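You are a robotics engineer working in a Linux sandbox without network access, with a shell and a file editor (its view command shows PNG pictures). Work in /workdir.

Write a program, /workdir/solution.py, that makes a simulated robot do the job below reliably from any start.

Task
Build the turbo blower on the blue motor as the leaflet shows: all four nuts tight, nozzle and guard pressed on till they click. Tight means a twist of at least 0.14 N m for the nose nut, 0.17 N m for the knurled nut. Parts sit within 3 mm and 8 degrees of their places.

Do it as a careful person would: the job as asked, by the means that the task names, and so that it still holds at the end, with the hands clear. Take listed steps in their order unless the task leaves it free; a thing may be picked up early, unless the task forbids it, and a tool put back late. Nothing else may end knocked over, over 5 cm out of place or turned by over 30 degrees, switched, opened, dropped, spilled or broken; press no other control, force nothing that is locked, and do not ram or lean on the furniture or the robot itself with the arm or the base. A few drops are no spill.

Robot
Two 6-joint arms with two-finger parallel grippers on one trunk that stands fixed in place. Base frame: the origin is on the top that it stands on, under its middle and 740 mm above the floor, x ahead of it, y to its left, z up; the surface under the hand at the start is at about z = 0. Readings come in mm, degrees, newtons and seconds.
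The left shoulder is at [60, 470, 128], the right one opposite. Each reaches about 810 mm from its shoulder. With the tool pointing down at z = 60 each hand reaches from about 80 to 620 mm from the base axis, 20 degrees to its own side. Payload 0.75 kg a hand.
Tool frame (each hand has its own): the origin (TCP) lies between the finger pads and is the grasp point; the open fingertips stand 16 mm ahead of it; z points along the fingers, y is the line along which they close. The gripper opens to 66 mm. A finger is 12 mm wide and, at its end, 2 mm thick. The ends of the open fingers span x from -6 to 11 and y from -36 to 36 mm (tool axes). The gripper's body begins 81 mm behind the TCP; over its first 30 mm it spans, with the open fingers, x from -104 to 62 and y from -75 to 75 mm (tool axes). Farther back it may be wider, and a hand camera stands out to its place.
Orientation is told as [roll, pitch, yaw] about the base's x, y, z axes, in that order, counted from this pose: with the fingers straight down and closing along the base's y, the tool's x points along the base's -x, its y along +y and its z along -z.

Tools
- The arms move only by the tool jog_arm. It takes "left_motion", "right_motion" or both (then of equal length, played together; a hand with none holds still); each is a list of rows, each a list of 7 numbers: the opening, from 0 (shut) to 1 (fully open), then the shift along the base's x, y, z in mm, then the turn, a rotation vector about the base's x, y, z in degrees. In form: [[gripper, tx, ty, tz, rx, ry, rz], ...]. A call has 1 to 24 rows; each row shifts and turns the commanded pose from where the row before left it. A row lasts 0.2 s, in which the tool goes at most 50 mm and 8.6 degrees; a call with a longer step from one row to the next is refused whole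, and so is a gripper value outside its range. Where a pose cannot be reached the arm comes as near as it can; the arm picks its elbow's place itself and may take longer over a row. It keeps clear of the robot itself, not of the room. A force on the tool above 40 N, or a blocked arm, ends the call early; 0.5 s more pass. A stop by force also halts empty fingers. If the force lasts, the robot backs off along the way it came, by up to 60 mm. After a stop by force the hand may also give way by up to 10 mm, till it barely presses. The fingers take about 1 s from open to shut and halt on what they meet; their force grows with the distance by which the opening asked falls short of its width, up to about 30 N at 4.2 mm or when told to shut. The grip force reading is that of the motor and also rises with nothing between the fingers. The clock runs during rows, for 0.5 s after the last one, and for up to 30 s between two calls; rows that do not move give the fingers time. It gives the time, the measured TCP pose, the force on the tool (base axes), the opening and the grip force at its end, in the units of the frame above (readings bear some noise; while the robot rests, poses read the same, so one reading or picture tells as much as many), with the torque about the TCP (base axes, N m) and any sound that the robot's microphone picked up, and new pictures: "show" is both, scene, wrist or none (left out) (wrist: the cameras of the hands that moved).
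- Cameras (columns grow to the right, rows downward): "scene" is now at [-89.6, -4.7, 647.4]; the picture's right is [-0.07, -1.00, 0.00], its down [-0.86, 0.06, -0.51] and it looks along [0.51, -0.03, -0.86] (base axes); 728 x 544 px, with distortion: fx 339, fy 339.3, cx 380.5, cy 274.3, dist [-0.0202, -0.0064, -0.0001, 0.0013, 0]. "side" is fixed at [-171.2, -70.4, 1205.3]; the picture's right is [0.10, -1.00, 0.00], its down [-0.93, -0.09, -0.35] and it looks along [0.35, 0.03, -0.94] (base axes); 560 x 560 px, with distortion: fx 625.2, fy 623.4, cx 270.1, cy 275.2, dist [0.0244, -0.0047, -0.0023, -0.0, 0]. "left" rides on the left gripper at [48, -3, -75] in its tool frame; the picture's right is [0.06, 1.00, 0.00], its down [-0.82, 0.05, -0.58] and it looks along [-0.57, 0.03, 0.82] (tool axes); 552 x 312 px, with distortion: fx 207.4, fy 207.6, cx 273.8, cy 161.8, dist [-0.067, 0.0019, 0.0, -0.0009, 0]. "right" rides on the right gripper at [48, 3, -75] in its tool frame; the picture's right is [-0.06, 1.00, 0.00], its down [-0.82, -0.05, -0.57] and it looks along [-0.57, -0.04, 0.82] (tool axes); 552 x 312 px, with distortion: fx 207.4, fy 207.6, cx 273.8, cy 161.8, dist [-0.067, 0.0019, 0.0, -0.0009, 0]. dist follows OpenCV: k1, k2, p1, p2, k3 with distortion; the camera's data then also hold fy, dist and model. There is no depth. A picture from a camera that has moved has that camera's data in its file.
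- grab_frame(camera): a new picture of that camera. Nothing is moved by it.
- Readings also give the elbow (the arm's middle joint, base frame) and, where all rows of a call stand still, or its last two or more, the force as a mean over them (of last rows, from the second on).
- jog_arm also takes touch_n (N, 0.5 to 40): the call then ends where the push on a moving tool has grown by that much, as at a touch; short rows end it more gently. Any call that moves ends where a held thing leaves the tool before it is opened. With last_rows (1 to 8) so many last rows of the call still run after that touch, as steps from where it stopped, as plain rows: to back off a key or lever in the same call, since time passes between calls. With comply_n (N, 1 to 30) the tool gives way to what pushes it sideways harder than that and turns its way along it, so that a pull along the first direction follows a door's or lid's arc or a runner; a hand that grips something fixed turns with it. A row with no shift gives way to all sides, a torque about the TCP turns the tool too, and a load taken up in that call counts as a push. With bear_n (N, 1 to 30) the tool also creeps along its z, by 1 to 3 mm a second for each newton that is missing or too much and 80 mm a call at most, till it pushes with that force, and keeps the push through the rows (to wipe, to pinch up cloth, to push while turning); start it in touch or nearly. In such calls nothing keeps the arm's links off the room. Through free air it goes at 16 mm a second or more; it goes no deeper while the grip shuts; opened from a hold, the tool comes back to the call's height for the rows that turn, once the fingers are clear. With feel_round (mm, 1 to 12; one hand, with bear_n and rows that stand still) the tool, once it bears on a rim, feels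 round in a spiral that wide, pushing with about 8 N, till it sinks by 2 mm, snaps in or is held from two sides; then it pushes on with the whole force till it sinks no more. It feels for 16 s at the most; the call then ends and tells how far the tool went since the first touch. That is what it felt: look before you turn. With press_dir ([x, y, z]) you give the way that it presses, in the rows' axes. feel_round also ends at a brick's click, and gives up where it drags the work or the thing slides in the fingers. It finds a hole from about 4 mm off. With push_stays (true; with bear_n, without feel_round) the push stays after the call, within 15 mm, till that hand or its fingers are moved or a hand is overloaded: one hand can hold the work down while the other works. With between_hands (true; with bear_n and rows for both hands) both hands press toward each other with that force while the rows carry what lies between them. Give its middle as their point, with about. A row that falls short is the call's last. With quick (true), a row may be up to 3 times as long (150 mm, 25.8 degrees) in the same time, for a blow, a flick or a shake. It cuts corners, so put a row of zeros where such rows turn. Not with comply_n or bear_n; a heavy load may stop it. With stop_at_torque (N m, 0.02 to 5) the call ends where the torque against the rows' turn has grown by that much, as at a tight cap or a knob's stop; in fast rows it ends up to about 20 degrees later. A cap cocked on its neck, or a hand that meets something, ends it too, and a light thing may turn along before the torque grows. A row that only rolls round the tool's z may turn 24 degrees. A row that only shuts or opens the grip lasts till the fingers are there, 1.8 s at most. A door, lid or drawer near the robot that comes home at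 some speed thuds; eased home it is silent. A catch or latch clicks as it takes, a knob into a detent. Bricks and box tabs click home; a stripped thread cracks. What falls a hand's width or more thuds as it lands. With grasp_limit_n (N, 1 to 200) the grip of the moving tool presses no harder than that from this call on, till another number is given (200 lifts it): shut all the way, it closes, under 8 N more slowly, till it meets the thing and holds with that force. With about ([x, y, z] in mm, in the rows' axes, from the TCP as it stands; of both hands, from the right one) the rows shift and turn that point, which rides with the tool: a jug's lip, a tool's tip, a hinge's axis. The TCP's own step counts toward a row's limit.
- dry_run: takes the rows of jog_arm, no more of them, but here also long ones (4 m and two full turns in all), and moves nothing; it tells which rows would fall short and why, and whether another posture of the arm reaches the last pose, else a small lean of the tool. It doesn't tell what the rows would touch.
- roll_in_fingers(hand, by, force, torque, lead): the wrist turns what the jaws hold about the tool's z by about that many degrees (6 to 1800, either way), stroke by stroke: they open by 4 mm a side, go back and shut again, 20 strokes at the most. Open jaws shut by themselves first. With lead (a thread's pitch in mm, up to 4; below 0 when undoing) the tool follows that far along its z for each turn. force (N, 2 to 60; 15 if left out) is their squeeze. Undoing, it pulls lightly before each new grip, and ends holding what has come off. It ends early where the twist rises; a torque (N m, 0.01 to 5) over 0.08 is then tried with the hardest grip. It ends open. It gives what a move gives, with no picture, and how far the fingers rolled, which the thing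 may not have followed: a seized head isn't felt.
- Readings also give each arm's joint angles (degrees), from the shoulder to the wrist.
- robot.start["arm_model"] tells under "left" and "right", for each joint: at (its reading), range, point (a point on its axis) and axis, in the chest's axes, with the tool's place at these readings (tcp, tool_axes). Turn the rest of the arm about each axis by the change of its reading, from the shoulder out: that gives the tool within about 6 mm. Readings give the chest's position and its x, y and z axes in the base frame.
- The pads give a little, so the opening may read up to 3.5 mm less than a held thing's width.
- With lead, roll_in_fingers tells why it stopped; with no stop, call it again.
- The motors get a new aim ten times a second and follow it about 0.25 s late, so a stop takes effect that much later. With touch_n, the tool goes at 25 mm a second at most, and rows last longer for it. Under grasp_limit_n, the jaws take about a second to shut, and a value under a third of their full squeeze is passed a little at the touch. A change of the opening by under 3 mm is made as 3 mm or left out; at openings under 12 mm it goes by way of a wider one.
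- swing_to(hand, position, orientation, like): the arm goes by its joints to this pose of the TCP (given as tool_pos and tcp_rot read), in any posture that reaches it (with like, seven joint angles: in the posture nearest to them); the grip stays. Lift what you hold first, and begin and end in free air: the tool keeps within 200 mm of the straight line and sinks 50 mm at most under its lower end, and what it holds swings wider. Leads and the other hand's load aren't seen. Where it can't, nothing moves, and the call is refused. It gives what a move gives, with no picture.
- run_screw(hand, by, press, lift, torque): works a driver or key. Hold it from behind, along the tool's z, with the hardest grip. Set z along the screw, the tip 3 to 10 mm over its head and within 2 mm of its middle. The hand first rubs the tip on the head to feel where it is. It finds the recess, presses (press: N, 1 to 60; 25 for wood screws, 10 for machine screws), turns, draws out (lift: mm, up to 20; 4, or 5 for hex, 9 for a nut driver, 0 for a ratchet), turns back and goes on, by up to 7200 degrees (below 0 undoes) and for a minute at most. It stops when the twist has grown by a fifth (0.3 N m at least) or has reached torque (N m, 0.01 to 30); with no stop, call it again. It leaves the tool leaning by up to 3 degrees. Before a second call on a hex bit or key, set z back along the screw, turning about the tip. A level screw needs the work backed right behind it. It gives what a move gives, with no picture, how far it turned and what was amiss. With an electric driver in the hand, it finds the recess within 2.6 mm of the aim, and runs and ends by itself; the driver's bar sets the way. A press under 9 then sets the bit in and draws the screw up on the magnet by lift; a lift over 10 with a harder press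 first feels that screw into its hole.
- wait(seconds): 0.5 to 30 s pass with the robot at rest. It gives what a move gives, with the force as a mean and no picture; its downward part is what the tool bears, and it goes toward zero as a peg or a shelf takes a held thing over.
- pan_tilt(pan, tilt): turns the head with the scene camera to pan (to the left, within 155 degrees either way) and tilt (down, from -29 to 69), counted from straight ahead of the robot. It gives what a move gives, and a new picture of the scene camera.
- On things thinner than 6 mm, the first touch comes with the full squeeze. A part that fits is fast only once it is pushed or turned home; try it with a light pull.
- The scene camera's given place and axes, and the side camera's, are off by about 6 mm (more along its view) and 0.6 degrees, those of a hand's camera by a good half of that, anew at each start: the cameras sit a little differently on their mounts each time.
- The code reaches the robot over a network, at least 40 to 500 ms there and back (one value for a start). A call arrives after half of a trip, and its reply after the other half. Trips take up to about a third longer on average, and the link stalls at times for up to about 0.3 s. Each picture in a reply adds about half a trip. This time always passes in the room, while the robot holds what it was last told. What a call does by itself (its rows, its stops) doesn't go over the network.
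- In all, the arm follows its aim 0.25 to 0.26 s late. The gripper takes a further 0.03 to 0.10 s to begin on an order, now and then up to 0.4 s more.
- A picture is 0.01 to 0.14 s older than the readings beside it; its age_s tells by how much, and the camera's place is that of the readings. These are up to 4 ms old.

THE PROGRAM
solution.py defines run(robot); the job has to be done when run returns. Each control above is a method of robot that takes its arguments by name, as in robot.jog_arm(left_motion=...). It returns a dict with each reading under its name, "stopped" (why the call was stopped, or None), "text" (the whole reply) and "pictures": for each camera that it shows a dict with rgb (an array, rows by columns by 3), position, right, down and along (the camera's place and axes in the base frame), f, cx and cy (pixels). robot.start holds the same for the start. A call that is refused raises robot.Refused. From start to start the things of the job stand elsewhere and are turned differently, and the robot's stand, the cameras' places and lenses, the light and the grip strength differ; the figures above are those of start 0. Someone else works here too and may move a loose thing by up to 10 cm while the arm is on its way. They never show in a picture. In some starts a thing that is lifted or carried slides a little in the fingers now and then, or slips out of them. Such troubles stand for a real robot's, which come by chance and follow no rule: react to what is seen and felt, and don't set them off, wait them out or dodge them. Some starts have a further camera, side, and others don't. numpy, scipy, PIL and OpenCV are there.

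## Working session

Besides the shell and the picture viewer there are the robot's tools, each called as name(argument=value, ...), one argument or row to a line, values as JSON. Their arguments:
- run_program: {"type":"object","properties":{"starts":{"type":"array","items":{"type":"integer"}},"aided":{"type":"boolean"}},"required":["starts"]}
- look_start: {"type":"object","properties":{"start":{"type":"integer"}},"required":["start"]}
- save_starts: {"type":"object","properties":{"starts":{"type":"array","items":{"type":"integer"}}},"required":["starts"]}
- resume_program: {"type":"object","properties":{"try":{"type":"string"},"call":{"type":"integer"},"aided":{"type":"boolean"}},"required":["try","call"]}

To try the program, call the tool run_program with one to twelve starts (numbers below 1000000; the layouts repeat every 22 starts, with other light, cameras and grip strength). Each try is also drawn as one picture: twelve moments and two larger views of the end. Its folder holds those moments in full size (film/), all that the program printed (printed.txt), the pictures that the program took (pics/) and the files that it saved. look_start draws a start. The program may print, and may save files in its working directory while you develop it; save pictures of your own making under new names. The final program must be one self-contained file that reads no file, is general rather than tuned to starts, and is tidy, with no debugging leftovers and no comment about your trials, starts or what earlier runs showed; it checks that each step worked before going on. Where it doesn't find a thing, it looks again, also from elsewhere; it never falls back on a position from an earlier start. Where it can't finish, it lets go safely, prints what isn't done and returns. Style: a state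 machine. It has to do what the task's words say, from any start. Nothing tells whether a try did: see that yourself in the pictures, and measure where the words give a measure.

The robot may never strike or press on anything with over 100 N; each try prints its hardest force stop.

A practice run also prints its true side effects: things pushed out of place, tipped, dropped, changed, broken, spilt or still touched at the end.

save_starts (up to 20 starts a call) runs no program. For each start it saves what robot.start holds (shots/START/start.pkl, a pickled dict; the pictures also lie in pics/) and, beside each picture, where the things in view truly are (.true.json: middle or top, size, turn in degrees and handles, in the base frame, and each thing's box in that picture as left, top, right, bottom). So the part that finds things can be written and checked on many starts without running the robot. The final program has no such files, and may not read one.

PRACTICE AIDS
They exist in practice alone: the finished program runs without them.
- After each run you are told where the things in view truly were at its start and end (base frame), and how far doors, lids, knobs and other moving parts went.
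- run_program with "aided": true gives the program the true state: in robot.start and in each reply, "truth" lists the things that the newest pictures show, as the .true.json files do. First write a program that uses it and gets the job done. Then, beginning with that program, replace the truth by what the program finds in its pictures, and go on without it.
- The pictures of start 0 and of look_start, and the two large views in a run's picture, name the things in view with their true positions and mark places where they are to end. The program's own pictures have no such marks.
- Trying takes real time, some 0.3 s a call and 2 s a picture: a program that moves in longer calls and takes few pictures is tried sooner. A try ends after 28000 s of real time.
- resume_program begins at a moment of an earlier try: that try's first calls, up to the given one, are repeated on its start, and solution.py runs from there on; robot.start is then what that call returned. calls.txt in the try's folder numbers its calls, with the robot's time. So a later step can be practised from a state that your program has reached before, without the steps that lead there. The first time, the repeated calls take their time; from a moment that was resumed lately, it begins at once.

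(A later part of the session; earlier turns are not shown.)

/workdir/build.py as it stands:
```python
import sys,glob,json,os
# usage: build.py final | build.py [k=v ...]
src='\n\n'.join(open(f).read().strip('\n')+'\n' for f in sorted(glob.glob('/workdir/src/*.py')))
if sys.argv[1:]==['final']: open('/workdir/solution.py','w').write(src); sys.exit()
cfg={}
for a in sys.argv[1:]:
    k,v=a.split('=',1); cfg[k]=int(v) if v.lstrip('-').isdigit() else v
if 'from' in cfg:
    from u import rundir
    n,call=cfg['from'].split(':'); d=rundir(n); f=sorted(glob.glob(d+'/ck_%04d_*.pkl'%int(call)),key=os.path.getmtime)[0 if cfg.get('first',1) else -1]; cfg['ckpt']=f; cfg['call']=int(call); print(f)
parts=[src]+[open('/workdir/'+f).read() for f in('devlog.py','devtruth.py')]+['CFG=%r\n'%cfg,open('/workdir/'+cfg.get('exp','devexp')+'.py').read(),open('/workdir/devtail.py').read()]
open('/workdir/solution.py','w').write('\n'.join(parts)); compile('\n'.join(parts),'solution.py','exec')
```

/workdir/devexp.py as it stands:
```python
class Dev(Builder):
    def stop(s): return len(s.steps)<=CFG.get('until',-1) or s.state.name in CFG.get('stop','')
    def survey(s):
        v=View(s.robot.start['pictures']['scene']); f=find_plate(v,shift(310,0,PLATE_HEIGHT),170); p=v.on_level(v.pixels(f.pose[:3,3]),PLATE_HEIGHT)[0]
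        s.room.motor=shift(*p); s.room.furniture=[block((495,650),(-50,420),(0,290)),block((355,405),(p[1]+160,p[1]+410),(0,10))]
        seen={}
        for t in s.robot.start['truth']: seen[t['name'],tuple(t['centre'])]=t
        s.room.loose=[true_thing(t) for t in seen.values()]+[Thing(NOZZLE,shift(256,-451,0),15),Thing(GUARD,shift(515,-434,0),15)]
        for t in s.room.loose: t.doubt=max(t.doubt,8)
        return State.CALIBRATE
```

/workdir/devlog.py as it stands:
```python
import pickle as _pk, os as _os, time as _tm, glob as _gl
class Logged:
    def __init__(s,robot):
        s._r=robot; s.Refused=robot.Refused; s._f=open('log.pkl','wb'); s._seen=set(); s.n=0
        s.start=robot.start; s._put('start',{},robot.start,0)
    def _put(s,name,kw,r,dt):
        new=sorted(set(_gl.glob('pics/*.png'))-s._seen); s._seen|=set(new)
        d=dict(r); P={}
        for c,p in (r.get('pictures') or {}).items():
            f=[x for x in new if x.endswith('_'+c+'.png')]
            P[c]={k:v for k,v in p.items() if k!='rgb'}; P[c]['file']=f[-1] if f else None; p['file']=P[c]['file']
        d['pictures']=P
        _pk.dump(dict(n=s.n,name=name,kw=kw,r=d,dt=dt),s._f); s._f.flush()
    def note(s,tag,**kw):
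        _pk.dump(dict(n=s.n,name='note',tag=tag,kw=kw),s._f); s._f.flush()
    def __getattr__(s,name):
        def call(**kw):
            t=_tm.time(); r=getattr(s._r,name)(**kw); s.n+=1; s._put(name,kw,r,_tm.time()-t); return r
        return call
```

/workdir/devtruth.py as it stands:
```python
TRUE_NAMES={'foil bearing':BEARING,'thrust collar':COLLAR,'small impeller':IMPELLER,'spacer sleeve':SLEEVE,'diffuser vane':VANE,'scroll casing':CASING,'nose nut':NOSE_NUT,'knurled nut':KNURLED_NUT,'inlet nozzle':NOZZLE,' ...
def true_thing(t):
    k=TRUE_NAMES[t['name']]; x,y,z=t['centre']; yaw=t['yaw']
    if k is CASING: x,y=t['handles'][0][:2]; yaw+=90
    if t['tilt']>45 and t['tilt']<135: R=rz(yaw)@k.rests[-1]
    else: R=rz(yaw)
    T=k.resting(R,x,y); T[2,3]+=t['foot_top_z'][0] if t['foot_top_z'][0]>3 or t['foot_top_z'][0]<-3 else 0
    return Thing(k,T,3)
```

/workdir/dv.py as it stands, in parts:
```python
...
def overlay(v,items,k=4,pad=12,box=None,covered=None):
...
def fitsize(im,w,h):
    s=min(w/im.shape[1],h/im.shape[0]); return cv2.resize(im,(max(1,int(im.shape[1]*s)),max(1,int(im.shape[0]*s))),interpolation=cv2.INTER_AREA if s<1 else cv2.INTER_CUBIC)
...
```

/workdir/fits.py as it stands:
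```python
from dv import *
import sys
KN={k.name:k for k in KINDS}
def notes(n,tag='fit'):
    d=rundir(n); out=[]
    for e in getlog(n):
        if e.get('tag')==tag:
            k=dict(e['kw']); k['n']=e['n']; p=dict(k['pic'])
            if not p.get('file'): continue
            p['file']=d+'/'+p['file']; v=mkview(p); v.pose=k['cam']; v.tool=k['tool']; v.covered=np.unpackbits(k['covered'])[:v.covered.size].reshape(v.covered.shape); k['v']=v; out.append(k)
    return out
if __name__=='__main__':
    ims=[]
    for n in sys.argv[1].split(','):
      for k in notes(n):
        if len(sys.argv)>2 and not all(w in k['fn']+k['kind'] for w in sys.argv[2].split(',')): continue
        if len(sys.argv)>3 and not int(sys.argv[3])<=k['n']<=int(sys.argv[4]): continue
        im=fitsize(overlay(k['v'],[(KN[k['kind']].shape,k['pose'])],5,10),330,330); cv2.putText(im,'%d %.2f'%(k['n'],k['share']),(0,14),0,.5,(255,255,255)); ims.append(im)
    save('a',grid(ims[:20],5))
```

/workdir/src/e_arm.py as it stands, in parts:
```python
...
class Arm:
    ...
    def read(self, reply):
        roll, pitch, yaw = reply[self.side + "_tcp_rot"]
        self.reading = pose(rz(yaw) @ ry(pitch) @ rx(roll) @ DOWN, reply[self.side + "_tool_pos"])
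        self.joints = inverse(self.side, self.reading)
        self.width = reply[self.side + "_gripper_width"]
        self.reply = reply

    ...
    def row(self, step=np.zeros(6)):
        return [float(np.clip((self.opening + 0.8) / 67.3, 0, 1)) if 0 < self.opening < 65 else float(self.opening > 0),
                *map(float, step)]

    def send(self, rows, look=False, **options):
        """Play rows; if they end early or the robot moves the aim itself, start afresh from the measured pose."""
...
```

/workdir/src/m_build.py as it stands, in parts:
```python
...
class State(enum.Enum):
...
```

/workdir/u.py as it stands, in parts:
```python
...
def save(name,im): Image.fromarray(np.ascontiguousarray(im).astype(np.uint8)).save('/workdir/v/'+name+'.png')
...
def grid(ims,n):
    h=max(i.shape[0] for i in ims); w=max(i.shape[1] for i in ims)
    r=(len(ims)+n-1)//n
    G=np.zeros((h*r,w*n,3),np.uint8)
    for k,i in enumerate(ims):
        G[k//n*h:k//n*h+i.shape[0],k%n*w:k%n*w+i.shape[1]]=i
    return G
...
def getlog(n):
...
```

```bash
cd /workdir && python - <<'EOF'
from fits import *
ims=[]
for k in notes('20_0'):
    if k['kind']=='nozzle':
        ims.append(fitsize(overlay(k['v'],[(KN[k['kind']].shape,k['pose'])],5,25),560,520))
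save('a',grid(ims,3))
L=[e for e in getlog('20_0') if 'r' in e]
print([t for t in L[-1]['r']['truth'] if t['name'] in('inlet nozzle','inlet guard','leaflet')])
for e in L:
    for t in e['r'].get('truth',[]):
        if t['name'] in('inlet nozzle','inlet guard','leaflet'): print(e['n'],t); break
EOF
```

```text
[{'name': 'inlet nozzle', 'centre': [319.0, -50.0, 164.0], 'size': [60.0, 60.0, 35.0], 'yaw': -52.0, 'tilt': 3, 'foot_top_z': [145.0, 183.0]}, {'name': 'inlet guard', 'centre': [513.0, -438.0, 12.0], 'size': [67.0, 67.0, 24.0], 'yaw': 110.0, 'tilt': 0, 'foot_top_z': [0.0, 24.0], 'handles': [[513.0, -438.0, 18.0]]}, {'name': 'leaflet', 'centre': [616.0, 192.0, 133.0], 'size': [420.0, 193.0, 265.0], 'yaw': -84.0, 'tilt': 0, 'foot_top_z': [0.0, 265.0]}]
0 {'name': 'inlet nozzle', 'centre': [254.0, -452.0, 18.0], 'size': [60.0, 60.0, 35.0], 'yaw': -56.0, 'tilt': 0, 'foot_top_z': [0.0, 35.0]}
448 {'name': 'inlet nozzle', 'centre': [254.0, -452.0, 18.0], 'size': [60.0, 60.0, 35.0], 'yaw': -56.0, 'tilt': 0, 'foot_top_z': [0.0, 35.0]}
449 {'name': 'inlet nozzle', 'centre': [254.0, -452.0, 18.0], 'size': [60.0, 60.0, 35.0], 'yaw': -56.0, 'tilt': 0, 'foot_top_z': [0.0, 35.0]}
450 {'name': 'inlet nozzle', 'centre': [254.0, -452.0, 18.0], 'size': [60.0, 60.0, 35.0], 'yaw': -56.0, 'tilt': 0, 'foot_top_z': [0.0, 35.0]}
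451 {'name': 'inlet nozzle', 'centre': [254.0, -452.0, 18.0], 'size': [60.0, 60.0, 35.0], 'yaw': -56.0, 'tilt': 0, 'foot_top_z': [0.0, 35.0]}
452 {'name': 'inlet nozzle', 'centre': [254.0, -452.0, 18.0], 'size': [60.0, 60.0, 35.0], 'yaw': -56.0, 'tilt': 0, 'foot_top_z': [0.0, 35.0]}
453 {'name': 'inlet nozzle', 'centre': [254.0, -452.0, 18.0], 'size': [60.0, 60.0, 35.0], 'yaw': -56.0, 'tilt': 0, 'foot_top_z': [0.0, 35.0]}
454 {'name': 'inlet nozzle', 'centre': [254.0, -452.0, 18.0], 'size': [60.0, 60.0, 35.0], 'yaw': -56.0, 'tilt': 0, 'foot_top_z': [0.0, 35.0]}
455 {'name': 'inlet nozzle', 'centre': [254.0, -452.0, 18.0], 'size': [60.0, 60.0, 35.0], 'yaw': -56.0, 'tilt': 0, 'foot_top_z': [0.0, 35.0]}
456 {'name': 'inlet nozzle', 'centre': [254.0, -452.0, 18.0], 'size': [60.0, 60.0, 35.0], 'yaw': -56.0, 'tilt': 0, 'foot_top_z': [0.0, 35.0]}
457 {'name': 'inlet nozzle', 'centre': [254.0, -452.0, 18.0], 'size': [60.0, 60.0, 35.0], 'yaw': -56.0, 'tilt': 0, 'foot_top_z': [0.0, 35.0]}
458 {'name': 'inlet nozzle', 'centre': [254.0, -452.0, 18.0], 'size': [60.0, 60.0, 35.0], 'yaw': -56.0, 'tilt': 0, 'foot_top_z': [0.0, 35.0]}
459 {'name': 'inlet nozzle', 'centre': [254.0, -452.0, 18.0], 'size': [60.0, 60.0, 35.0], 'yaw': -56.0, 'tilt': 0, 'foot_top_z': [0.0, 35.0]}
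460 {'name': 'inlet nozzle', 'centre': [254.0, -452.0, 18.0], 'size': [60.0, 60.0, 35.0], 'yaw': -56.0, 'tilt': 0, 'foot_top_z': [0.0, 35.0]}
461 {'name': 'inlet nozzle', 'centre': [254.0, -452.0, 18.0], 'size': [60.0, 60.0, 35.0], 'yaw': -56.0, 'tilt': 0, 'foot_top_z': [0.0, 35.0]}
462 {'name': 'inlet nozzle', 'centre': [254.0, -452.0, 18.0], 'size': [60.0, 60.0, 35.0], 'yaw': -56.0, 'tilt': 0, 'foot_top_z': [0.0, 35.0]}
463 {'name': 'inlet nozzle', 'centre': [254.0, -452.0, 18.0], 'size': [60.0, 60.0, 35.0], 'yaw': -56.0, 'tilt': 0, 'foot_top_z': [0.0, 35.0]}
464 {'name': 'inlet nozzle', 'centre': [254.0, -452.0, 18.0], 'size': [60.0, 60.0, 35.0], 'yaw': -56.0, 'tilt': 0, 'foot_top_z': [0.0, 35.0]}
465 {'name': 'inlet nozzle', 'centre': [254.0, -452.0, 18.0], 'size': [60.0, 60.0, 35.0], 'yaw': -56.0, 'tilt': 0, 'foot_top_z': [0.0, 35.0]}
466 {'name': 'inlet nozzle', 'centre': [254.0, -452.0, 18.0], 'size': [60.0, 60.0, 35.0], 'yaw': -56.0, 'tilt': 0, 'foot_top_z': [0.0, 35.0]}
467 {'name': 'inlet nozzle', 'centre': [254.0, -452.0, 18.0], 'size': [60.0, 60.0, 35.0], 'yaw': -56.0, 'tilt': 0, 'foot_top_z': [0.0, 35.0]}
468 {'name': 'inlet nozzle', 'centre': [254.0, -452.0, 18.0], 'size': [60.0, 60.0, 35.0], 'yaw': -56.0, 'tilt': 0, 'foot_top_z': [0.0, 35.0]}
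469 {'name': 'inlet nozzle', 'centre': [254.0, -452.0, 18.0], 'size': [60.0, 60.0, 35.0], 'yaw': -56.0, 'tilt': 0, 'foot_top_z': [0.0, 35.0]}
470 {'name': 'inlet nozzle', 'centre': [254.0, -452.0, 18.0], 'size': [60.0, 60.0, 35.0], 'yaw': -56.0, 'tilt': 0, 'foot_top_z': [0.0, 35.0]}
471 {'name': 'inlet nozzle', 'centre': [254.0, -452.0, 18.0], 'size': [60.0, 60.0, 35.0], 'yaw': -56.0, 'tilt': 0, 'foot_top_z': [0.0, 35.0]}
472 {'name': 'inlet nozzle', 'centre': [254.0, -452.0, 18.0], 'size': [60.0, 60.0, 35.0], 'yaw': -56.0, 'tilt': 0, 'foot_top_z': [0.0, 35.0]}
473 {'name': 'inlet nozzle', 'centre': [254.0, -452.0, 18.0], 'size': [60.0, 60.0, 35.0], 'yaw': -56.0, 'tilt': 0, 'foot_top_z': [0.0, 35.0]}
474 {'name': 'inlet nozzle', 'centre': [254.0, -452.0, 18.0], 'size': [60.0, 60.0, 35.0], 'yaw': -56.0, 'tilt': 0, 'foot_top_z': [0.0, 35.0]}
475 {'name': 'inlet nozzle', 'centre': [254.0, -452.0, 18.0], 'size': [60.0, 60.0, 35.0], 'yaw': -56.0, 'tilt': 0, 'foot_top_z': [0.0, 35.0]}
476 {'name': 'inlet nozzle', 'centre': [254.0, -452.0, 18.0], 'size': [60.0, 60.0, 35.0], 'yaw': -56.0, 'tilt': 0, 'foot_top_z': [0.0, 35.0]}
477 {'name': 'inlet nozzle', 'centre': [254.0, -452.0, 18.0], 'size': [60.0, 60.0, 35.0], 'yaw': -56.0, 'tilt': 0, 'foot_top_z': [0.0, 35.0]}
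478 {'name': 'inlet nozzle', 'centre': [254.0, -452.0, 18.0], 'size': [60.0, 60.0, 35.0], 'yaw': -56.0, 'tilt': 0, 'foot_top_z': [0.0, 35.0]}
479 {'name': 'inlet nozzle', 'centre': [254.0, -452.0, 18.0], 'size': [60.0, 60.0, 35.0], 'yaw': -56.0, 'tilt': 0, 'foot_top_z': [0.0, 35.0]}
480 {'name': 'inlet nozzle', 'centre': [254.0, -452.0, 18.0], 'size': [60.0, 60.0, 35.0], 'yaw': -56.0, 'tilt': 0, 'foot_top_z': [0.0, 35.0]}
481 {'name': 'inlet nozzle', 'centre': [254.0, -452.0, 18.0], 'size': [60.0, 60.0, 35.0], 'yaw': -56.0, 'tilt': 0, 'foot_top_z': [0.0, 35.0]}
482 {'name': 'inlet nozzle', 'centre': [254.0, -452.0, 18.0], 'size': [60.0, 60.0, 35.0], 'yaw': -56.0, 'tilt': 0, 'foot_top_z': [0.0, 35.0]}
483 {'name': 'inlet nozzle', 'centre': [254.0, -452.0, 18.0], 'size': [60.0, 60.0, 35.0], 'yaw': -56.0, 'tilt': 0, 'foot_top_z': [0.0, 35.0]}
484 {'name': 'inlet nozzle', 'centre': [254.0, -452.0, 18.0], 'size': [60.0, 60.0, 35.0], 'yaw': -56.0, 'tilt': 0, 'foot_top_z': [0.0, 35.0]}
485 {'name': 'inlet nozzle', 'centre': [254.0, -452.0, 18.0], 'size': [60.0, 60.0, 35.0], 'yaw': -56.0, 'tilt': 0, 'foot_top_z': [0.0, 35.0]}
486 {'name': 'inlet nozzle', 'centre': [254.0, -452.0, 18.0], 'size': [60.0, 60.0, 35.0], 'yaw': -56.0, 'tilt': 0, 'foot_top_z': [0.0, 35.0]}
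487 {'name': 'inlet nozzle', 'centre': [254.0, -452.0, 18.0], 'size': [60.0, 60.0, 35.0], 'yaw': -56.0, 'tilt': 0, 'foot_top_z': [0.0, 35.0]}
488 {'name': 'inlet nozzle', 'centre': [254.0, -452.0, 18.0], 'size': [60.0, 60.0, 35.0], 'yaw': -56.0, 'tilt': 0, 'foot_top_z': [0.0, 35.0]}
489 {'name': 'inlet nozzle', 'centre': [254.0, -452.0, 18.0], 'size': [60.0, 60.0, 35.0], 'yaw': -56.0, 'tilt': 0, 'foot_top_z': [0.0, 35.0]}
490 {'name': 'inlet nozzle', 'centre': [254.0, -452.0, 18.0], 'size': [60.0, 60.0, 35.0], 'yaw': -56.0, 'tilt': 0, 'foot_top_z': [0.0, 35.0]}
491 {'name': 'inlet nozzle', 'centre': [254.0, -452.0, 18.0], 'size': [60.0, 60.0, 35.0], 'yaw': -56.0, 'tilt': 0, 'foot_top_z': [0.0, 35.0]}
492 {'name': 'inlet nozzle', 'centre': [254.0, -452.0, 18.0], 'size': [60.0, 60.0, 35.0], 'yaw': -56.0, 'tilt': 0, 'foot_top_z': [0.0, 35.0]}
493 {'name': 'inlet nozzle', 'centre': [254.0, -452.0, 18.0], 'size': [60.0, 60.0, 35.0], 'yaw': -56.0, 'tilt': 0, 'foot_top_z': [0.0, 35.0]}
494 {'name': 'inlet nozzle', 'centre': [254.0, -452.0, 18.0], 'size': [60.0, 60.0, 35.0], 'yaw': -56.0, 'tilt': 0, 'foot_top_z': [0.0, 35.0]}
495 {'name': 'inlet nozzle', 'centre': [254.0, -452.0, 18.0], 'size': [60.0, 60.0, 35.0], 'yaw': -56.0, 'tilt': 0, 'foot_top_z': [0.0, 35.0]}
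496 {'name': 'inlet nozzle', 'centre': [254.0, -452.0, 18.0], 'size': [60.0, 60.0, 35.0], 'yaw': -56.0, 'tilt': 0, 'foot_top_z': [0.0, 35.0]}
497 {'name': 'inlet nozzle', 'centre': [254.0, -452.0, 18.0], 'size': [60.0, 60.0, 35.0], 'yaw': -56.0, 'tilt': 0, 'foot_top_z': [0.0, 35.0]}
498 {'name': 'inlet nozzle', 'centre': [254.0, -452.0, 18.0], 'size': [60.0, 60.0, 35.0], 'yaw': -56.0, 'tilt': 0, 'foot_top_z': [0.0, 35.0]}
499 {'name': 'inlet nozzle', 'centre': [254.0, -452.0, 18.0], 'size': [60.0, 60.0, 35.0], 'yaw': -56.0, 'tilt': 0, 'foot_top_z': [0.0, 35.0]}
500 {'name': 'inlet nozzle', 'centre': [254.0, -452.0, 18.0], 'size': [60.0, 60.0, 35.0], 'yaw': -56.0, 'tilt': 0, 'foot_top_z': [0.0, 35.0]}
501 {'name': 'inlet nozzle', 'centre': [254.0, -452.0, 18.0], 'size': [60.0, 60.0, 35.0], 'yaw': -56.0, 'tilt': 0, 'foot_top_z': [0.0, 35.0]}
502 {'name': 'inlet nozzle', 'centre': [254.0, -452.0, 18.0], 'size': [60.0, 60.0, 35.0], 'yaw': -56.0, 'tilt': 0, 'foot_top_z': [0.0, 35.0]}
503 {'name': 'inlet nozzle', 'centre': [254.0, -452.0, 18.0], 'size': [60.0, 60.0, 35.0], 'yaw': -56.0, 'tilt': 0, 'foot_top_z': [0.0, 35.0]}
504 {'name': 'inlet nozzle', 'centre': [254.0, -452.0, 18.0], 'size': [60.0, 60.0, 35.0], 'yaw': -56.0, 'tilt': 0, 'foot_top_z': [0.0, 35.0]}
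505 {'name': 'inlet nozzle', 'centre': [254.0, -452.0, 18.0], 'size': [60.0, 60.0, 35.0], 'yaw': -56.0, 'tilt': 0, 'foot_top_z': [0.0, 35.0]}
506 {'name': 'inlet nozzle', 'centre': [254.0, -452.0, 18.0], 'size': [60.0, 60.0, 35.0], 'yaw': -56.0, 'tilt': 0, 'foot_top_z': [0.0, 35.0]}
507 {'name': 'inlet nozzle', 'centre': [254.0, -452.0, 18.0], 'size': [60.0, 60.0, 35.0], 'yaw': -56.0, 'tilt': 0, 'foot_top_z': [0.0, 35.0]}
508 {'name': 'inlet nozzle', 'centre': [254.0, -452.0, 18.0], 'size': [60.0, 60.0, 35.0], 'yaw': -56.0, 'tilt': 0, 'foot_top_z': [0.0, 35.0]}
509 {'name': 'inlet nozzle', 'centre': [254.0, -452.0, 18.0], 'size': [60.0, 60.0, 35.0], 'yaw': -56.0, 'tilt': 0, 'foot_top_z': [0.0, 35.0]}
510 {'name': 'inlet nozzle', 'centre': [254.0, -452.0, 18.0], 'size': [60.0, 60.0, 35.0], 'yaw': -56.0, 'tilt': 0, 'foot_top_z': [0.0, 35.0]}
511 {'name': 'inlet nozzle', 'centre': [254.0, -452.0, 18.0], 'size': [60.0, 60.0, 35.0], 'yaw': -56.0, 'tilt': 0, 'foot_top_z': [0.0, 35.0]}
512 {'name': 'inlet nozzle', 'centre': [254.0, -452.0, 18.0], 'size': [60.0, 60.0, 35.0], 'yaw': -56.0, 'tilt': 0, 'foot_top_z': [0.0, 35.0]}
513 {'name': 'inlet nozzle', 'centre': [254.0, -452.0, 18.0], 'size': [60.0, 60.0, 35.0], 'yaw': -56.0, 'tilt': 0, 'foot_top_z': [0.0, 35.0]}
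514 {'name': 'inlet nozzle', 'centre': [254.0, -452.0, 18.0], 'size': [60.0, 60.0, 35.0], 'yaw': -56.0, 'tilt': 0, 'foot_top_z': [0.0, 35.0]}
515 {'name': 'inlet nozzle', 'centre': [254.0, -452.0, 18.0], 'size': [60.0, 60.0, 35.0], 'yaw': -56.0, 'tilt': 0, 'foot_top_z': [0.0, 35.0]}
516 {'name': 'inlet nozzle', 'centre': [254.0, -452.0, 18.0], 'size': [60.0, 60.0, 35.0], 'yaw': -56.0, 'tilt': 0, 'foot_top_z': [0.0, 35.0]}
517 {'name': 'inlet nozzle', 'centre': [254.0, -452.0, 18.0], 'size': [60.0, 60.0, 35.0], 'yaw': -56.0, 'tilt': 0, 'foot_top_z': [0.0, 35.0]}
518 {'name': 'inlet nozzle', 'centre': [254.0, -452.0, 18.0], 'size': [60.0, 60.0, 35.0], 'yaw': -56.0, 'tilt': 0, 'foot_top_z': [0.0, 35.0]}
519 {'name': 'inlet nozzle', 'centre': [254.0, -452.0, 18.0], 'size': [60.0, 60.0, 35.0], 'yaw': -56.0, 'tilt': 0, 'foot_top_z': [0.0, 35.0]}
520 {'name': 'inlet nozzle', 'centre': [254.0, -452.0, 18.0], 'size': [60.0, 60.0, 35.0], 'yaw': -56.0, 'tilt': 0, 'foot_top_z': [0.0, 35.0]}
521 {'name': 'inlet nozzle', 'centre': [254.0, -452.0, 18.0], 'size': [60.0, 60.0, 35.0], 'yaw': -56.0, 'tilt': 0, 'foot_top_z': [0.0, 35.0]}
522 {'name': 'inlet nozzle', 'centre': [254.0, -452.0, 18.0], 'size': [60.0, 60.0, 35.0], 'yaw': -56.0, 'tilt': 0, 'foot_top_z': [0.0, 35.0]}
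523 {'name': 'inlet nozzle', 'centre': [254.0, -452.0, 18.0], 'size': [60.0, 60.0, 35.0], 'yaw': -56.0, 'tilt': 0, 'foot_top_z': [0.0, 35.0]}
524 {'name': 'inlet nozzle', 'centre': [254.0, -452.0, 18.0], 'size': [60.0, 60.0, 35.0], 'yaw': -56.0, 'tilt': 0, 'foot_top_z': [0.0, 35.0]}
525 {'name': 'inlet nozzle', 'centre': [254.0, -452.0, 18.0], 'size': [60.0, 60.0, 35.0], 'yaw': -56.0, 'tilt': 0, 'foot_top_z': [0.0, 35.0]}
526 {'name': 'inlet nozzle', 'centre': [254.0, -452.0, 18.0], 'size': [60.0, 60.0, 35.0], 'yaw': -56.0, 'tilt': 0, 'foot_top_z': [0.0, 35.0]}
527 {'name': 'inlet nozzle', 'centre': [254.0, -452.0, 18.0], 'size': [60.0, 60.0, 35.0], 'yaw': -56.0, 'tilt': 0, 'foot_top_z': [0.0, 35.0]}
528 {'name': 'inlet nozzle', 'centre': [254.0, -452.0, 18.0], 'size': [60.0, 60.0, 35.0], 'yaw': -56.0, 'tilt': 0, 'foot_top_z': [0.0, 35.0]}
529 {'name': 'inlet nozzle', 'centre': [254.0, -452.0, 18.0], 'size': [60.0, 60.0, 35.0], 'yaw': -56.0, 'tilt': 0, 'foot_top_z': [0.0, 35.0]}
530 {'name': 'inlet nozzle', 'centre': [254.0, -452.0, 18.0], 'size': [60.0, 60.0, 35.0], 'yaw': -56.0, 'tilt': 0, 'foot_top_z': [0.0, 35.0]}
531 {'name': 'inlet nozzle', 'centre': [254.0, -452.0, 18.0], 'size': [60.0, 60.0, 35.0], 'yaw': -56.0, 'tilt': 0, 'foot_top_z': [0.0, 35.0]}
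532 {'name': 'inlet nozzle', 'centre': [254.0, -452.0, 18.0], 'size': [60.0, 60.0, 35.0], 'yaw': -56.0, 'tilt': 0, 'foot_top_z': [0.0, 35.0]}
533 {'name': 'inlet nozzle', 'centre': [254.0, -452.0, 18.0], 'size': [60.0, 60.0, 35.0], 'yaw': -56.0, 'tilt': 0, 'foot_top_z': [0.0, 35.0]}
534 {'name': 'inlet nozzle', 'centre': [254.0, -452.0, 18.0], 'size': [60.0, 60.0, 35.0], 'yaw': -56.0, 'tilt': 0, 'foot_top_z': [0.0, 35.0]}
535 {'name': 'inlet nozzle', 'centre': [254.0, -452.0, 18.0], 'size': [60.0, 60.0, 35.0], 'yaw': -56.0, 'tilt': 0, 'foot_top_z': [0.0, 35.0]}
536 {'name': 'inlet nozzle', 'centre': [254.0, -452.0, 18.0], 'size': [60.0, 60.0, 35.0], 'yaw': -56.0, 'tilt': 0, 'foot_top_z': [0.0, 35.0]}
537 {'name': 'inlet nozzle', 'centre': [254.0, -452.0, 18.0], 'size': [60.0, 60.0, 35.0], 'yaw': -56.0, 'tilt': 0, 'foot_top_z': [0.0, 35.0]}
538 {'name': 'inlet nozzle', 'centre': [254.0, -452.0, 18.0], 'size': [60.0, 60.0, 35.0], 'yaw': -56.0, 'tilt': 0, 'foot_top_z': [0.0, 35.0]}
539 {'name': 'inlet nozzle', 'centre': [254.0, -452.0, 18.0], 'size': [60.0, 60.0, 35.0], 'yaw': -56.0, 'tilt': 0, 'foot_top_z': [0.0, 35.0]}
540 {'name': 'inlet nozzle', 'centre': [254.0, -452.0, 18.0], 'size': [60.0, 60.0, 35.0], 'yaw': -56.0, 'tilt': 0, 'foot_top_z': [0.0, 35.0]}
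541 {'name': 'inlet nozzle', 'centre': [254.0, -452.0, 18.0], 'size': [60.0, 60.0, 35.0], 'yaw': -56.0, 'tilt': 0, 'foot_top_z': [0.0, 35.0]}
542 {'name': 'inlet nozzle', 'centre': [254.0, -452.0, 18.0], 'size': [60.0, 60.0, 35.0], 'yaw': -56.0, 'tilt': 0, 'foot_top_z': [0.0, 35.0]}
543 {'name': 'inlet nozzle', 'centre': [254.0, -452.0, 18.0], 'size': [60.0, 60.0, 35.0], 'yaw': -56.0, 'tilt': 0, 'foot_top_z': [0.0, 35.0]}
544 {'name': 'inlet nozzle', 'centre': [254.0, -452.0, 18.0], 'size': [60.0, 60.0, 35.0], 'yaw': -56.0, 'tilt': 0, 'foot_top_z': [0.0, 35.0]}
545 {'name': 'inlet nozzle', 'centre': [254.0, -452.0, 18.0], 'size': [60.0, 60.0, 35.0], 'yaw': -56.0, 'tilt': 0, 'foot_top_z': [0.0, 35.0]}
546 {'name': 'inlet nozzle', 'centre': [254.0, -452.0, 18.0], 'size': [60.0, 60.0, 35.0], 'yaw': -56.0, 'tilt': 0, 'foot_top_z': [0.0, 35.0]}
547 {'name': 'inlet nozzle', 'centre': [254.0, -452.0, 18.0], 'size': [60.0, 60.0, 35.0], 'yaw': -56.0, 'tilt': 0, 'foot_top_z': [0.0, 35.0]}
548 {'name': 'inlet nozzle', 'centre': [254.0, -452.0, 18.0], 'size': [60.0, 60.0, 35.0], 'yaw': -56.0, 'tilt': 0, 'foot_top_z': [0.0, 35.0]}
549 {'name': 'inlet nozzle', 'centre': [254.0, -452.0, 18.0], 'size': [60.0, 60.0, 35.0], 'yaw': -56.0, 'tilt': 0, 'foot_top_z': [0.0, 35.0]}
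550 {'name': 'inlet nozzle', 'centre': [254.0, -452.0, 18.0], 'size': [60.0, 60.0, 35.0], 'yaw': -56.0, 'tilt': 0, 'foot_top_z': [0.0, 35.0]}
551 {'name': 'inlet nozzle', 'centre': [254.0, -452.0, 18.0], 'size': [60.0, 60.0, 35.0], 'yaw': -56.0, 'tilt': 0, 'foot_top_z': [0.0, 35.0]}
552 {'name': 'inlet nozzle', 'centre': [254.0, -452.0, 18.0], 'size': [60.0, 60.0, 35.0], 'yaw': -56.0, 'tilt': 0, 'foot_top_z': [0.0, 35.0]}
553 {'name': 'inlet nozzle', 'centre': [254.0, -452.0, 18.0], 'size': [60.0, 60.0, 35.0], 'yaw': -56.0, 'tilt': 0, 'foot_top_z': [0.0, 35.0]}
554 {'name': 'inlet nozzle', 'centre': [254.0, -452.0, 18.0], 'size': [60.0, 60.0, 35.0], 'yaw': -56.0, 'tilt': 0, 'foot_top_z': [0.0, 35.0]}
555 {'name': 'inlet nozzle', 'centre': [254.0, -452.0, 18.0], 'size': [60.0, 60.0, 35.0], 'yaw': -56.0, 'tilt': 0, 'foot_top_z': [0.0, 35.0]}
556 {'name': 'inlet nozzle', 'centre': [254.0, -452.0, 18.0], 'size': [60.0, 60.0, 35.0], 'yaw': -56.0, 'tilt': 0, 'foot_top_z': [0.0, 35.0]}
557 {'name': 'inlet nozzle', 'centre': [254.0, -452.0, 18.0], 'size': [60.0, 60.0, 35.0], 'yaw': -56.0, 'tilt': 0, 'foot_top_z': [0.0, 35.0]}
558 {'name': 'inlet nozzle', 'centre': [254.0, -452.0, 18.0], 'size': [60.0, 60.0, 35.0], 'yaw': -56.0, 'tilt': 0, 'foot_top_z': [0.0, 35.0]}
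559 {'name': 'inlet nozzle', 'centre': [254.0, -452.0, 18.0], 'size': [60.0, 60.0, 35.0], 'yaw': -56.0, 'tilt': 0, 'foot_top_z': [0.0, 35.0]}
560 {'name': 'inlet nozzle', 'centre': [254.0, -452.0, 18.0], 'size': [60.0, 60.0, 35.0], 'yaw': -56.0, 'tilt': 0, 'foot_top_z': [0.0, 35.0]}
561 {'name': 'inlet nozzle', 'centre': [254.0, -452.0, 18.0], 'size': [60.0, 60.0, 35.0], 'yaw': -56.0, 'tilt': 0, 'foot_top_z': [0.0, 35.0]}
562 {'name': 'inlet nozzle', 'centre': [254.0, -452.0, 18.0], 'size': [60.0, 60.0, 35.0], 'yaw': -56.0, 'tilt': 0, 'foot_top_z': [0.0, 35.0]}
563 {'name': 'inlet nozzle', 'centre': [254.0, -452.0, 18.0], 'size': [60.0, 60.0, 35.0], 'yaw': -56.0, 'tilt': 0, 'foot_top_z': [0.0, 35.0]}
564 {'name': 'inlet nozzle', 'centre': [254.0, -452.0, 18.0], 'size': [60.0, 60.0, 35.0], 'yaw': -56.0, 'tilt': 0, 'foot_top_z': [0.0, 35.0]}
565 {'name': 'inlet nozzle', 'centre': [254.0, -452.0, 18.0], 'size': [60.0, 60.0, 35.0], 'yaw': -56.0, 'tilt': 0, 'foot_top_z': [0.0, 35.0]}
566 {'name': 'inlet nozzle', 'centre': [254.0, -452.0, 18.0], 'size': [60.0, 60.0, 35.0], 'yaw': -56.0, 'tilt': 0, 'foot_top_z': [0.0, 35.0]}
567 {'name': 'inlet nozzle', 'centre': [254.0, -452.0, 18.0], 'size': [60.0, 60.0, 35.0], 'yaw': -56.0, 'tilt': 0, 'foot_top_z': [0.0, 35.0]}
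568 {'name': 'inlet nozzle', 'centre': [254.0, -452.0, 18.0], 'size': [60.0, 60.0, 35.0], 'yaw': -56.0, 'tilt': 0, 'foot_top_z': [0.0, 35.0]}
569 {'name': 'inlet nozzle', 'centre': [254.0, -452.0, 18.0], 'size': [60.0, 60.0, 35.0], 'yaw': -56.0, 'tilt': 0, 'foot_top_z': [0.0, 35.0]}
570 {'name': 'inlet nozzle', 'centre': [254.0, -452.0, 18.0], 'size': [60.0, 60.0, 35.0], 'yaw': -56.0, 'tilt': 0, 'foot_top_z': [0.0, 35.0]}
571 {'name': 'inlet nozzle', 'centre': [254.0, -452.0, 18.0], 'size': [60.0, 60.0, 35.0], 'yaw': -56.0, 'tilt': 0, 'foot_top_z': [0.0, 35.0]}
572 {'name': 'inlet nozzle', 'centre': [254.0, -452.0, 18.0], 'size': [60.0, 60.0, 35.0], 'yaw': -56.0, 'tilt': 0, 'foot_top_z': [0.0, 35.0]}
573 {'name': 'inlet nozzle', 'centre': [254.0, -452.0, 18.0], 'size': [60.0, 60.0, 35.0], 'yaw': -56.0, 'tilt': 0, 'foot_top_z': [0.0, 35.0]}
574 {'name': 'inlet nozzle', 'centre': [254.0, -452.0, 18.0], 'size': [60.0, 60.0, 35.0], 'yaw': -56.0, 'tilt': 0, 'foot_top_z': [0.0, 35.0]}
575 {'name': 'inlet nozzle', 'centre': [254.0, -452.0, 18.0], 'size': [60.0, 60.0, 35.0], 'yaw': -56.0, 'tilt': 0, 'foot_top_z': [0.0, 35.0]}
576 {'name': 'inlet nozzle', 'centre': [254.0, -452.0, 18.0], 'size': [60.0, 60.0, 35.0], 'yaw': -56.0, 'tilt': 0, 'foot_top_z': [0.0, 35.0]}
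577 {'name': 'inlet nozzle', 'centre': [254.0, -452.0, 18.0], 'size': [60.0, 60.0, 35.0], 'yaw': -56.0, 'tilt': 0, 'foot_top_z': [0.0, 35.0]}
578 {'name': 'inlet nozzle', 'centre': [254.0, -452.0, 18.0], 'size': [60.0, 60.0, 35.0], 'yaw': -56.0, 'tilt': 0, 'foot_top_z': [0.0, 35.0]}
579 {'name': 'inlet nozzle', 'centre': [254.0, -452.0, 18.0], 'size': [60.0, 60.0, 35.0], 'yaw': -56.0, 'tilt': 0, 'foot_top_z': [0.0, 35.0]}
580 {'name': 'inlet nozzle', 'centre': [254.0, -452.0, 18.0], 'size': [60.0, 60.0, 35.0], 'yaw': -56.0, 'tilt': 0, 'foot_top_z': [0.0, 35.0]}
581 {'name': 'inlet nozzle', 'centre': [254.0, -452.0, 18.0], 'size': [60.0, 60.0, 35.0], 'yaw': -56.0, 'tilt': 0, 'foot_top_z': [0.0, 35.0]}
582 {'name': 'inlet nozzle', 'centre': [254.0, -452.0, 18.0], 'size': [60.0, 60.0, 35.0], 'yaw': -56.0, 'tilt': 0, 'foot_top_z': [0.0, 35.0]}
583 {'name': 'inlet nozzle', 'centre': [254.0, -452.0, 18.0], 'size': [60.0, 60.0, 35.0], 'yaw': -56.0, 'tilt': 0, 'foot_top_z': [0.0, 35.0]}
584 {'name': 'inlet nozzle', 'centre': [254.0, -452.0, 18.0], 'size': [60.0, 60.0, 35.0], 'yaw': -56.0, 'tilt': 0, 'foot_top_z': [0.0, 35.0]}
585 {'name': 'inlet nozzle', 'centre': [254.0, -452.0, 18.0], 'size': [60.0, 60.0, 35.0], 'yaw': -56.0, 'tilt': 0, 'foot_top_z': [0.0, 35.0]}
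586 {'name': 'inlet nozzle', 'centre': [254.0, -452.0, 18.0], 'size': [60.0, 60.0, 35.0], 'yaw': -56.0, 'tilt': 0, 'foot_top_z': [0.0, 35.0]}
587 {'name': 'inlet nozzle', 'centre': [254.0, -452.0, 18.0], 'size': [60.0, 60.0, 35.0], 'yaw': -56.0, 'tilt': 0, 'foot_top_z': [0.0, 35.0]}
588 {'name': 'inlet nozzle', 'centre': [254.0, -452.0, 18.0], 'size': [60.0, 60.0, 35.0], 'yaw': -56.0, 'tilt': 0, 'foot_top_z': [0.0, 35.0]}
589 {'name': 'inlet nozzle', 'centre': [254.0, -452.0, 18.0], 'size': [60.0, 60.0, 35.0], 'yaw': -56.0, 'tilt': 0, 'foot_top_z': [0.0, 35.0]}
590 {'name': 'inlet nozzle', 'centre': [254.0, -452.0, 18.0], 'size': [60.0, 60.0, 35.0], 'yaw': -56.0, 'tilt': 0, 'foot_top_z': [0.0, 35.0]}
591 {'name': 'inlet nozzle', 'centre': [254.0, -452.0, 18.0], 'size': [60.0, 60.0, 35.0], 'yaw': -56.0, 'tilt': 0, 'foot_top_z': [0.0, 35.0]}
592 {'name': 'inlet nozzle', 'centre': [254.0, -452.0, 18.0], 'size': [60.0, 60.0, 35.0], 'yaw': -56.0, 'tilt': 0, 'foot_top_z': [0.0, 35.0]}
593 {'name': 'inlet nozzle', 'centre': [254.0, -452.0, 18.0], 'size': [60.0, 60.0, 35.0], 'yaw': -56.0, 'tilt': 0, 'foot_top_z': [0.0, 35.0]}
594 {'name': 'inlet nozzle', 'centre': [254.0, -452.0, 18.0], 'size': [60.0, 60.0, 35.0], 'yaw': -56.0, 'tilt': 0, 'foot_top_z': [0.0, 35.0]}
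595 {'name': 'inlet nozzle', 'centre': [254.0, -452.0, 18.0], 'size': [60.0, 60.0, 35.0], 'yaw': -56.0, 'tilt': 0, 'foot_top_z': [0.0, 35.0]}
596 {'name': 'inlet nozzle', 'centre': [254.0, -452.0, 18.0], 'size': [60.0, 60.0, 35.0], 'yaw': -56.0, 'tilt': 0, 'foot_top_z': [0.0, 35.0]}
597 {'name': 'inlet nozzle', 'centre': [254.0, -452.0, 18.0], 'size': [60.0, 60.0, 35.0], 'yaw': -56.0, 'tilt': 0, 'foot_top_z': [0.0, 35.0]}
598 {'name': 'inlet nozzle', 'centre': [254.0, -452.0, 18.0], 'size': [60.0, 60.0, 35.0], 'yaw': -56.0, 'tilt': 0, 'foot_top_z': [0.0, 35.0]}
599 {'name': 'inlet nozzle', 'centre': [254.0, -452.0, 18.0], 'size': [60.0, 60.0, 35.0], 'yaw': -56.0, 'tilt': 0, 'foot_top_z': [0.0, 35.0]}
600 {'name': 'inlet nozzle', 'centre': [254.0, -452.0, 18.0], 'size': [60.0, 60.0, 35.0], 'yaw': -56.0, 'tilt': 0, 'foot_top_z': [0.0, 35.0]}
601 {'name': 'inlet nozzle', 'centre': [254.0, -452.0, 18.0], 'size': [60.0, 60.0, 35.0], 'yaw': -56.0, 'tilt': 0, 'foot_top_z': [0.0, 35.0]}
602 {'name': 'inlet nozzle', 'centre': [254.0, -452.0, 18.0], 'size': [60.0, 60.0, 35.0], 'yaw': -56.0, 'tilt': 0, 'foot_top_z': [0.0, 35.0]}
603 {'name': 'inlet nozzle', 'centre': [254.0, -452.0, 18.0], 'size': [60.0, 60.0, 35.0], 'yaw': -56.0, 'tilt': 0, 'foot_top_z': [0.0, 35.0]}
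604 {'name': 'inlet nozzle', 'centre': [254.0, -452.0, 18.0], 'size': [60.0, 60.0, 35.0], 'yaw': -56.0, 'tilt': 0, 'foot_top_z': [0.0, 35.0]}
605 {'name': 'inlet nozzle', 'centre': [254.0, -452.0, 18.0], 'size': [60.0, 60.0, 35.0], 'yaw': -56.0, 'tilt': 0, 'foot_top_z': [0.0, 35.0]}
606 {'name': 'inlet nozzle', 'centre': [254.0, -452.0, 18.0], 'size': [60.0, 60.0, 35.0], 'yaw': -56.0, 'tilt': 0, 'foot_top_z': [0.0, 35.0]}
607 {'name': 'inlet nozzle', 'centre': [254.0, -452.0, 18.0], 'size': [60.0, 60.0, 35.0], 'yaw': -56.0, 'tilt': 0, 'foot_top_z': [0.0, 35.0]}
608 {'name': 'inlet nozzle', 'centre': [254.0, -451.0, 18.0], 'size': [60.0, 60.0, 35.0], 'yaw': -55.0, 'tilt': 0, 'foot_top_z': [1.0, 36.0]}
609 {'name': 'inlet nozzle', 'centre': [255.0, -451.0, 24.0], 'size': [60.0, 60.0, 35.0], 'yaw': -55.0, 'tilt': 1, 'foot_top_z': [6.0, 42.0]}
610 {'name': 'inlet nozzle', 'centre': [255.0, -450.0, 76.0], 'size': [60.0, 60.0, 35.0], 'yaw': -55.0, 'tilt': 1, 'foot_top_z': [58.0, 94.0]}
611 {'name': 'inlet nozzle', 'centre': [319.0, -48.0, 178.0], 'size': [60.0, 60.0, 35.0], 'yaw': -52.0, 'tilt': 0, 'foot_top_z': [160.0, 196.0]}
612 {'name': 'inlet nozzle', 'centre': [320.0, -50.0, 171.0], 'size': [60.0, 60.0, 35.0], 'yaw': -52.0, 'tilt': 2, 'foot_top_z': [152.0, 190.0]}
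613 {'name': 'inlet nozzle', 'centre': [320.0, -50.0, 165.0], 'size': [60.0, 60.0, 35.0], 'yaw': -52.0, 'tilt': 2, 'foot_top_z': [146.0, 184.0]}
614 {'name': 'inlet nozzle', 'centre': [319.0, -50.0, 164.0], 'size': [60.0, 60.0, 35.0], 'yaw': -52.0, 'tilt': 3, 'foot_top_z': [145.0, 183.0]}
```

View /workdir/v/a.png

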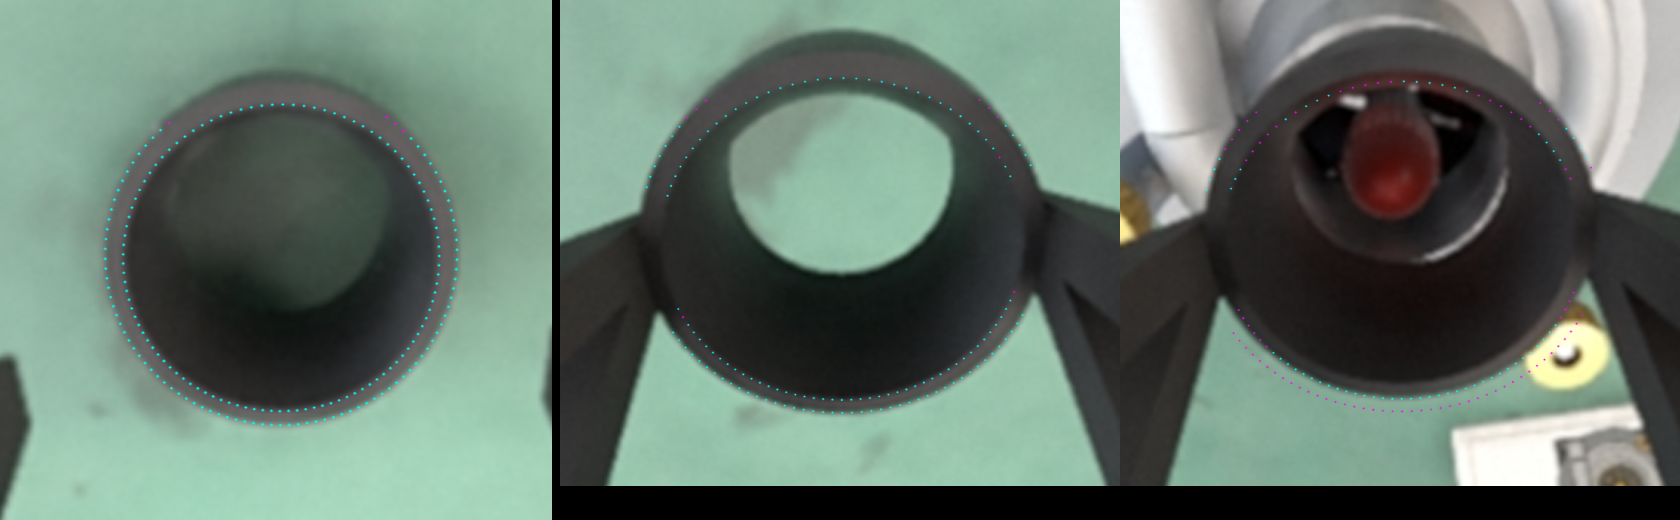

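```bash
cd /workdir && cat > exp1.py <<'EOF'
exec(open('/workdir/devexp.py').read())
class Dev(Dev):
    def tell(s):
        r=s.arm.reply; print('        ',[(t['centre'],t['foot_top_z'],t['tilt']) for t in r.get('truth',[]) if TRUE_NAMES.get(t['name']) is s.thing.kind],{k:v for k,v in r.items() if not k.startswith(('left','right','chest','head','truth','text','pictures','stopped'))})
    def press(s):
        a=s.arm
        for n in (8,14,20,30):
            a.send([a.row()]*8,bear_n=n,press_dir=[0,0,-1],look=True); s.tell()
        return State.RELEASE
EOF
python build.py exp=exp1 from=20_0:614 until=0
```

```text
/workdir/runs/020_start0/ck_0614_PRESS.pkl
```

resume_program(
  try="runs/020_start0",
  call=614,
  aided=true,
)

```text
start 0: the program ran to its end; ended at 1424 s after 29 calls; force stops 1, the hardest at 40 N; side effects: tb guard is still touched; picture: runs/021_start0/film.png
truly, at the start (base frame, mm): foil bearing middle [425.0, 78.0, 11.0], turned -8.0 degrees; thrust collar middle [321.0, 387.0, 8.0], turned 58.0 degrees; small impeller middle [230.0, 233.0, 23.0], turned 158.0 degrees; spacer sleeve middle [196.0, -67.0, 8.0], turned -18.0 degrees; diffuser vane middle [303.0, 62.0, 12.0], turned 120.0 degrees; diffuser vane middle [298.0, 180.0, 12.0], turned 89.0 degrees; diffuser vane middle [221.0, 117.0, 12.0], turned 32.0 degrees; diffuser vane middle [358.0, 457.0, 12.0], turned 52.0 degrees; diffuser vane middle [317.0, 266.0, 12.0], turned 115.0 degrees; diffuser vane middle [288.0, 119.0, 12.0], turned 63.0 degrees; diffuser vane middle [429.0, 279.0, 12.0], turned -137.0 degrees; scroll casing middle [380.0, -275.0, 35.0], turned 177.0 degrees; nose nut middle [131.0, 197.0, 10.0], turned -84.0 degrees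; knurled nut middle [223.0, -298.0, 9.0], turned -41.0 degrees; knurled nut middle [262.0, -202.0, 9.0], turned -178.0 degrees; knurled nut middle [108.0, -344.0, 9.0], turned 106.0 degrees
truly, at the end (base frame, mm): small impeller middle [320.0, -50.0, 108.0], turned 84.0 degrees; spacer sleeve middle [320.0, -50.0, 138.0], turned -3.0 degrees; diffuser vane middle [145.0, 21.0, 3.0], turned -139.0 degrees; scroll casing middle [316.0, -59.0, 119.0], turned -90.0 degrees; nose nut middle [320.0, -50.0, 158.0], turned -38.0 degrees; knurled nut middle [259.0, 2.0, 131.0], turned -65.0 degrees; knurled nut middle [341.0, -127.0, 131.0], turned 8.0 degrees; knurled nut middle [386.0, -4.0, 131.0], turned -126.0 degrees; inlet nozzle middle [320.0, -51.0, 163.0], turned -53.0 degrees; inlet guard middle [320.0, -51.0, 185.0], turned -101.0 degrees; leaflet middle [616.0, 192.0, 133.0], turned -84.0 degrees
Traceback (most recent call last):
  File "solution.py", line 1515, in _s
    try: return _send(arm,rows,look,**o)
                ~~~~~^^^^^^^^^^^^^^^^^^^
  File "solution.py", line 642, in send
    raise Halted(reason)
<run_path>.Halted: stopped in row 5 (right hand): the force on the tool passed its limit at 40 N (the readings are from after the stop); the commanded pose is now the measured one
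end PRESS left 1 calls 643
```

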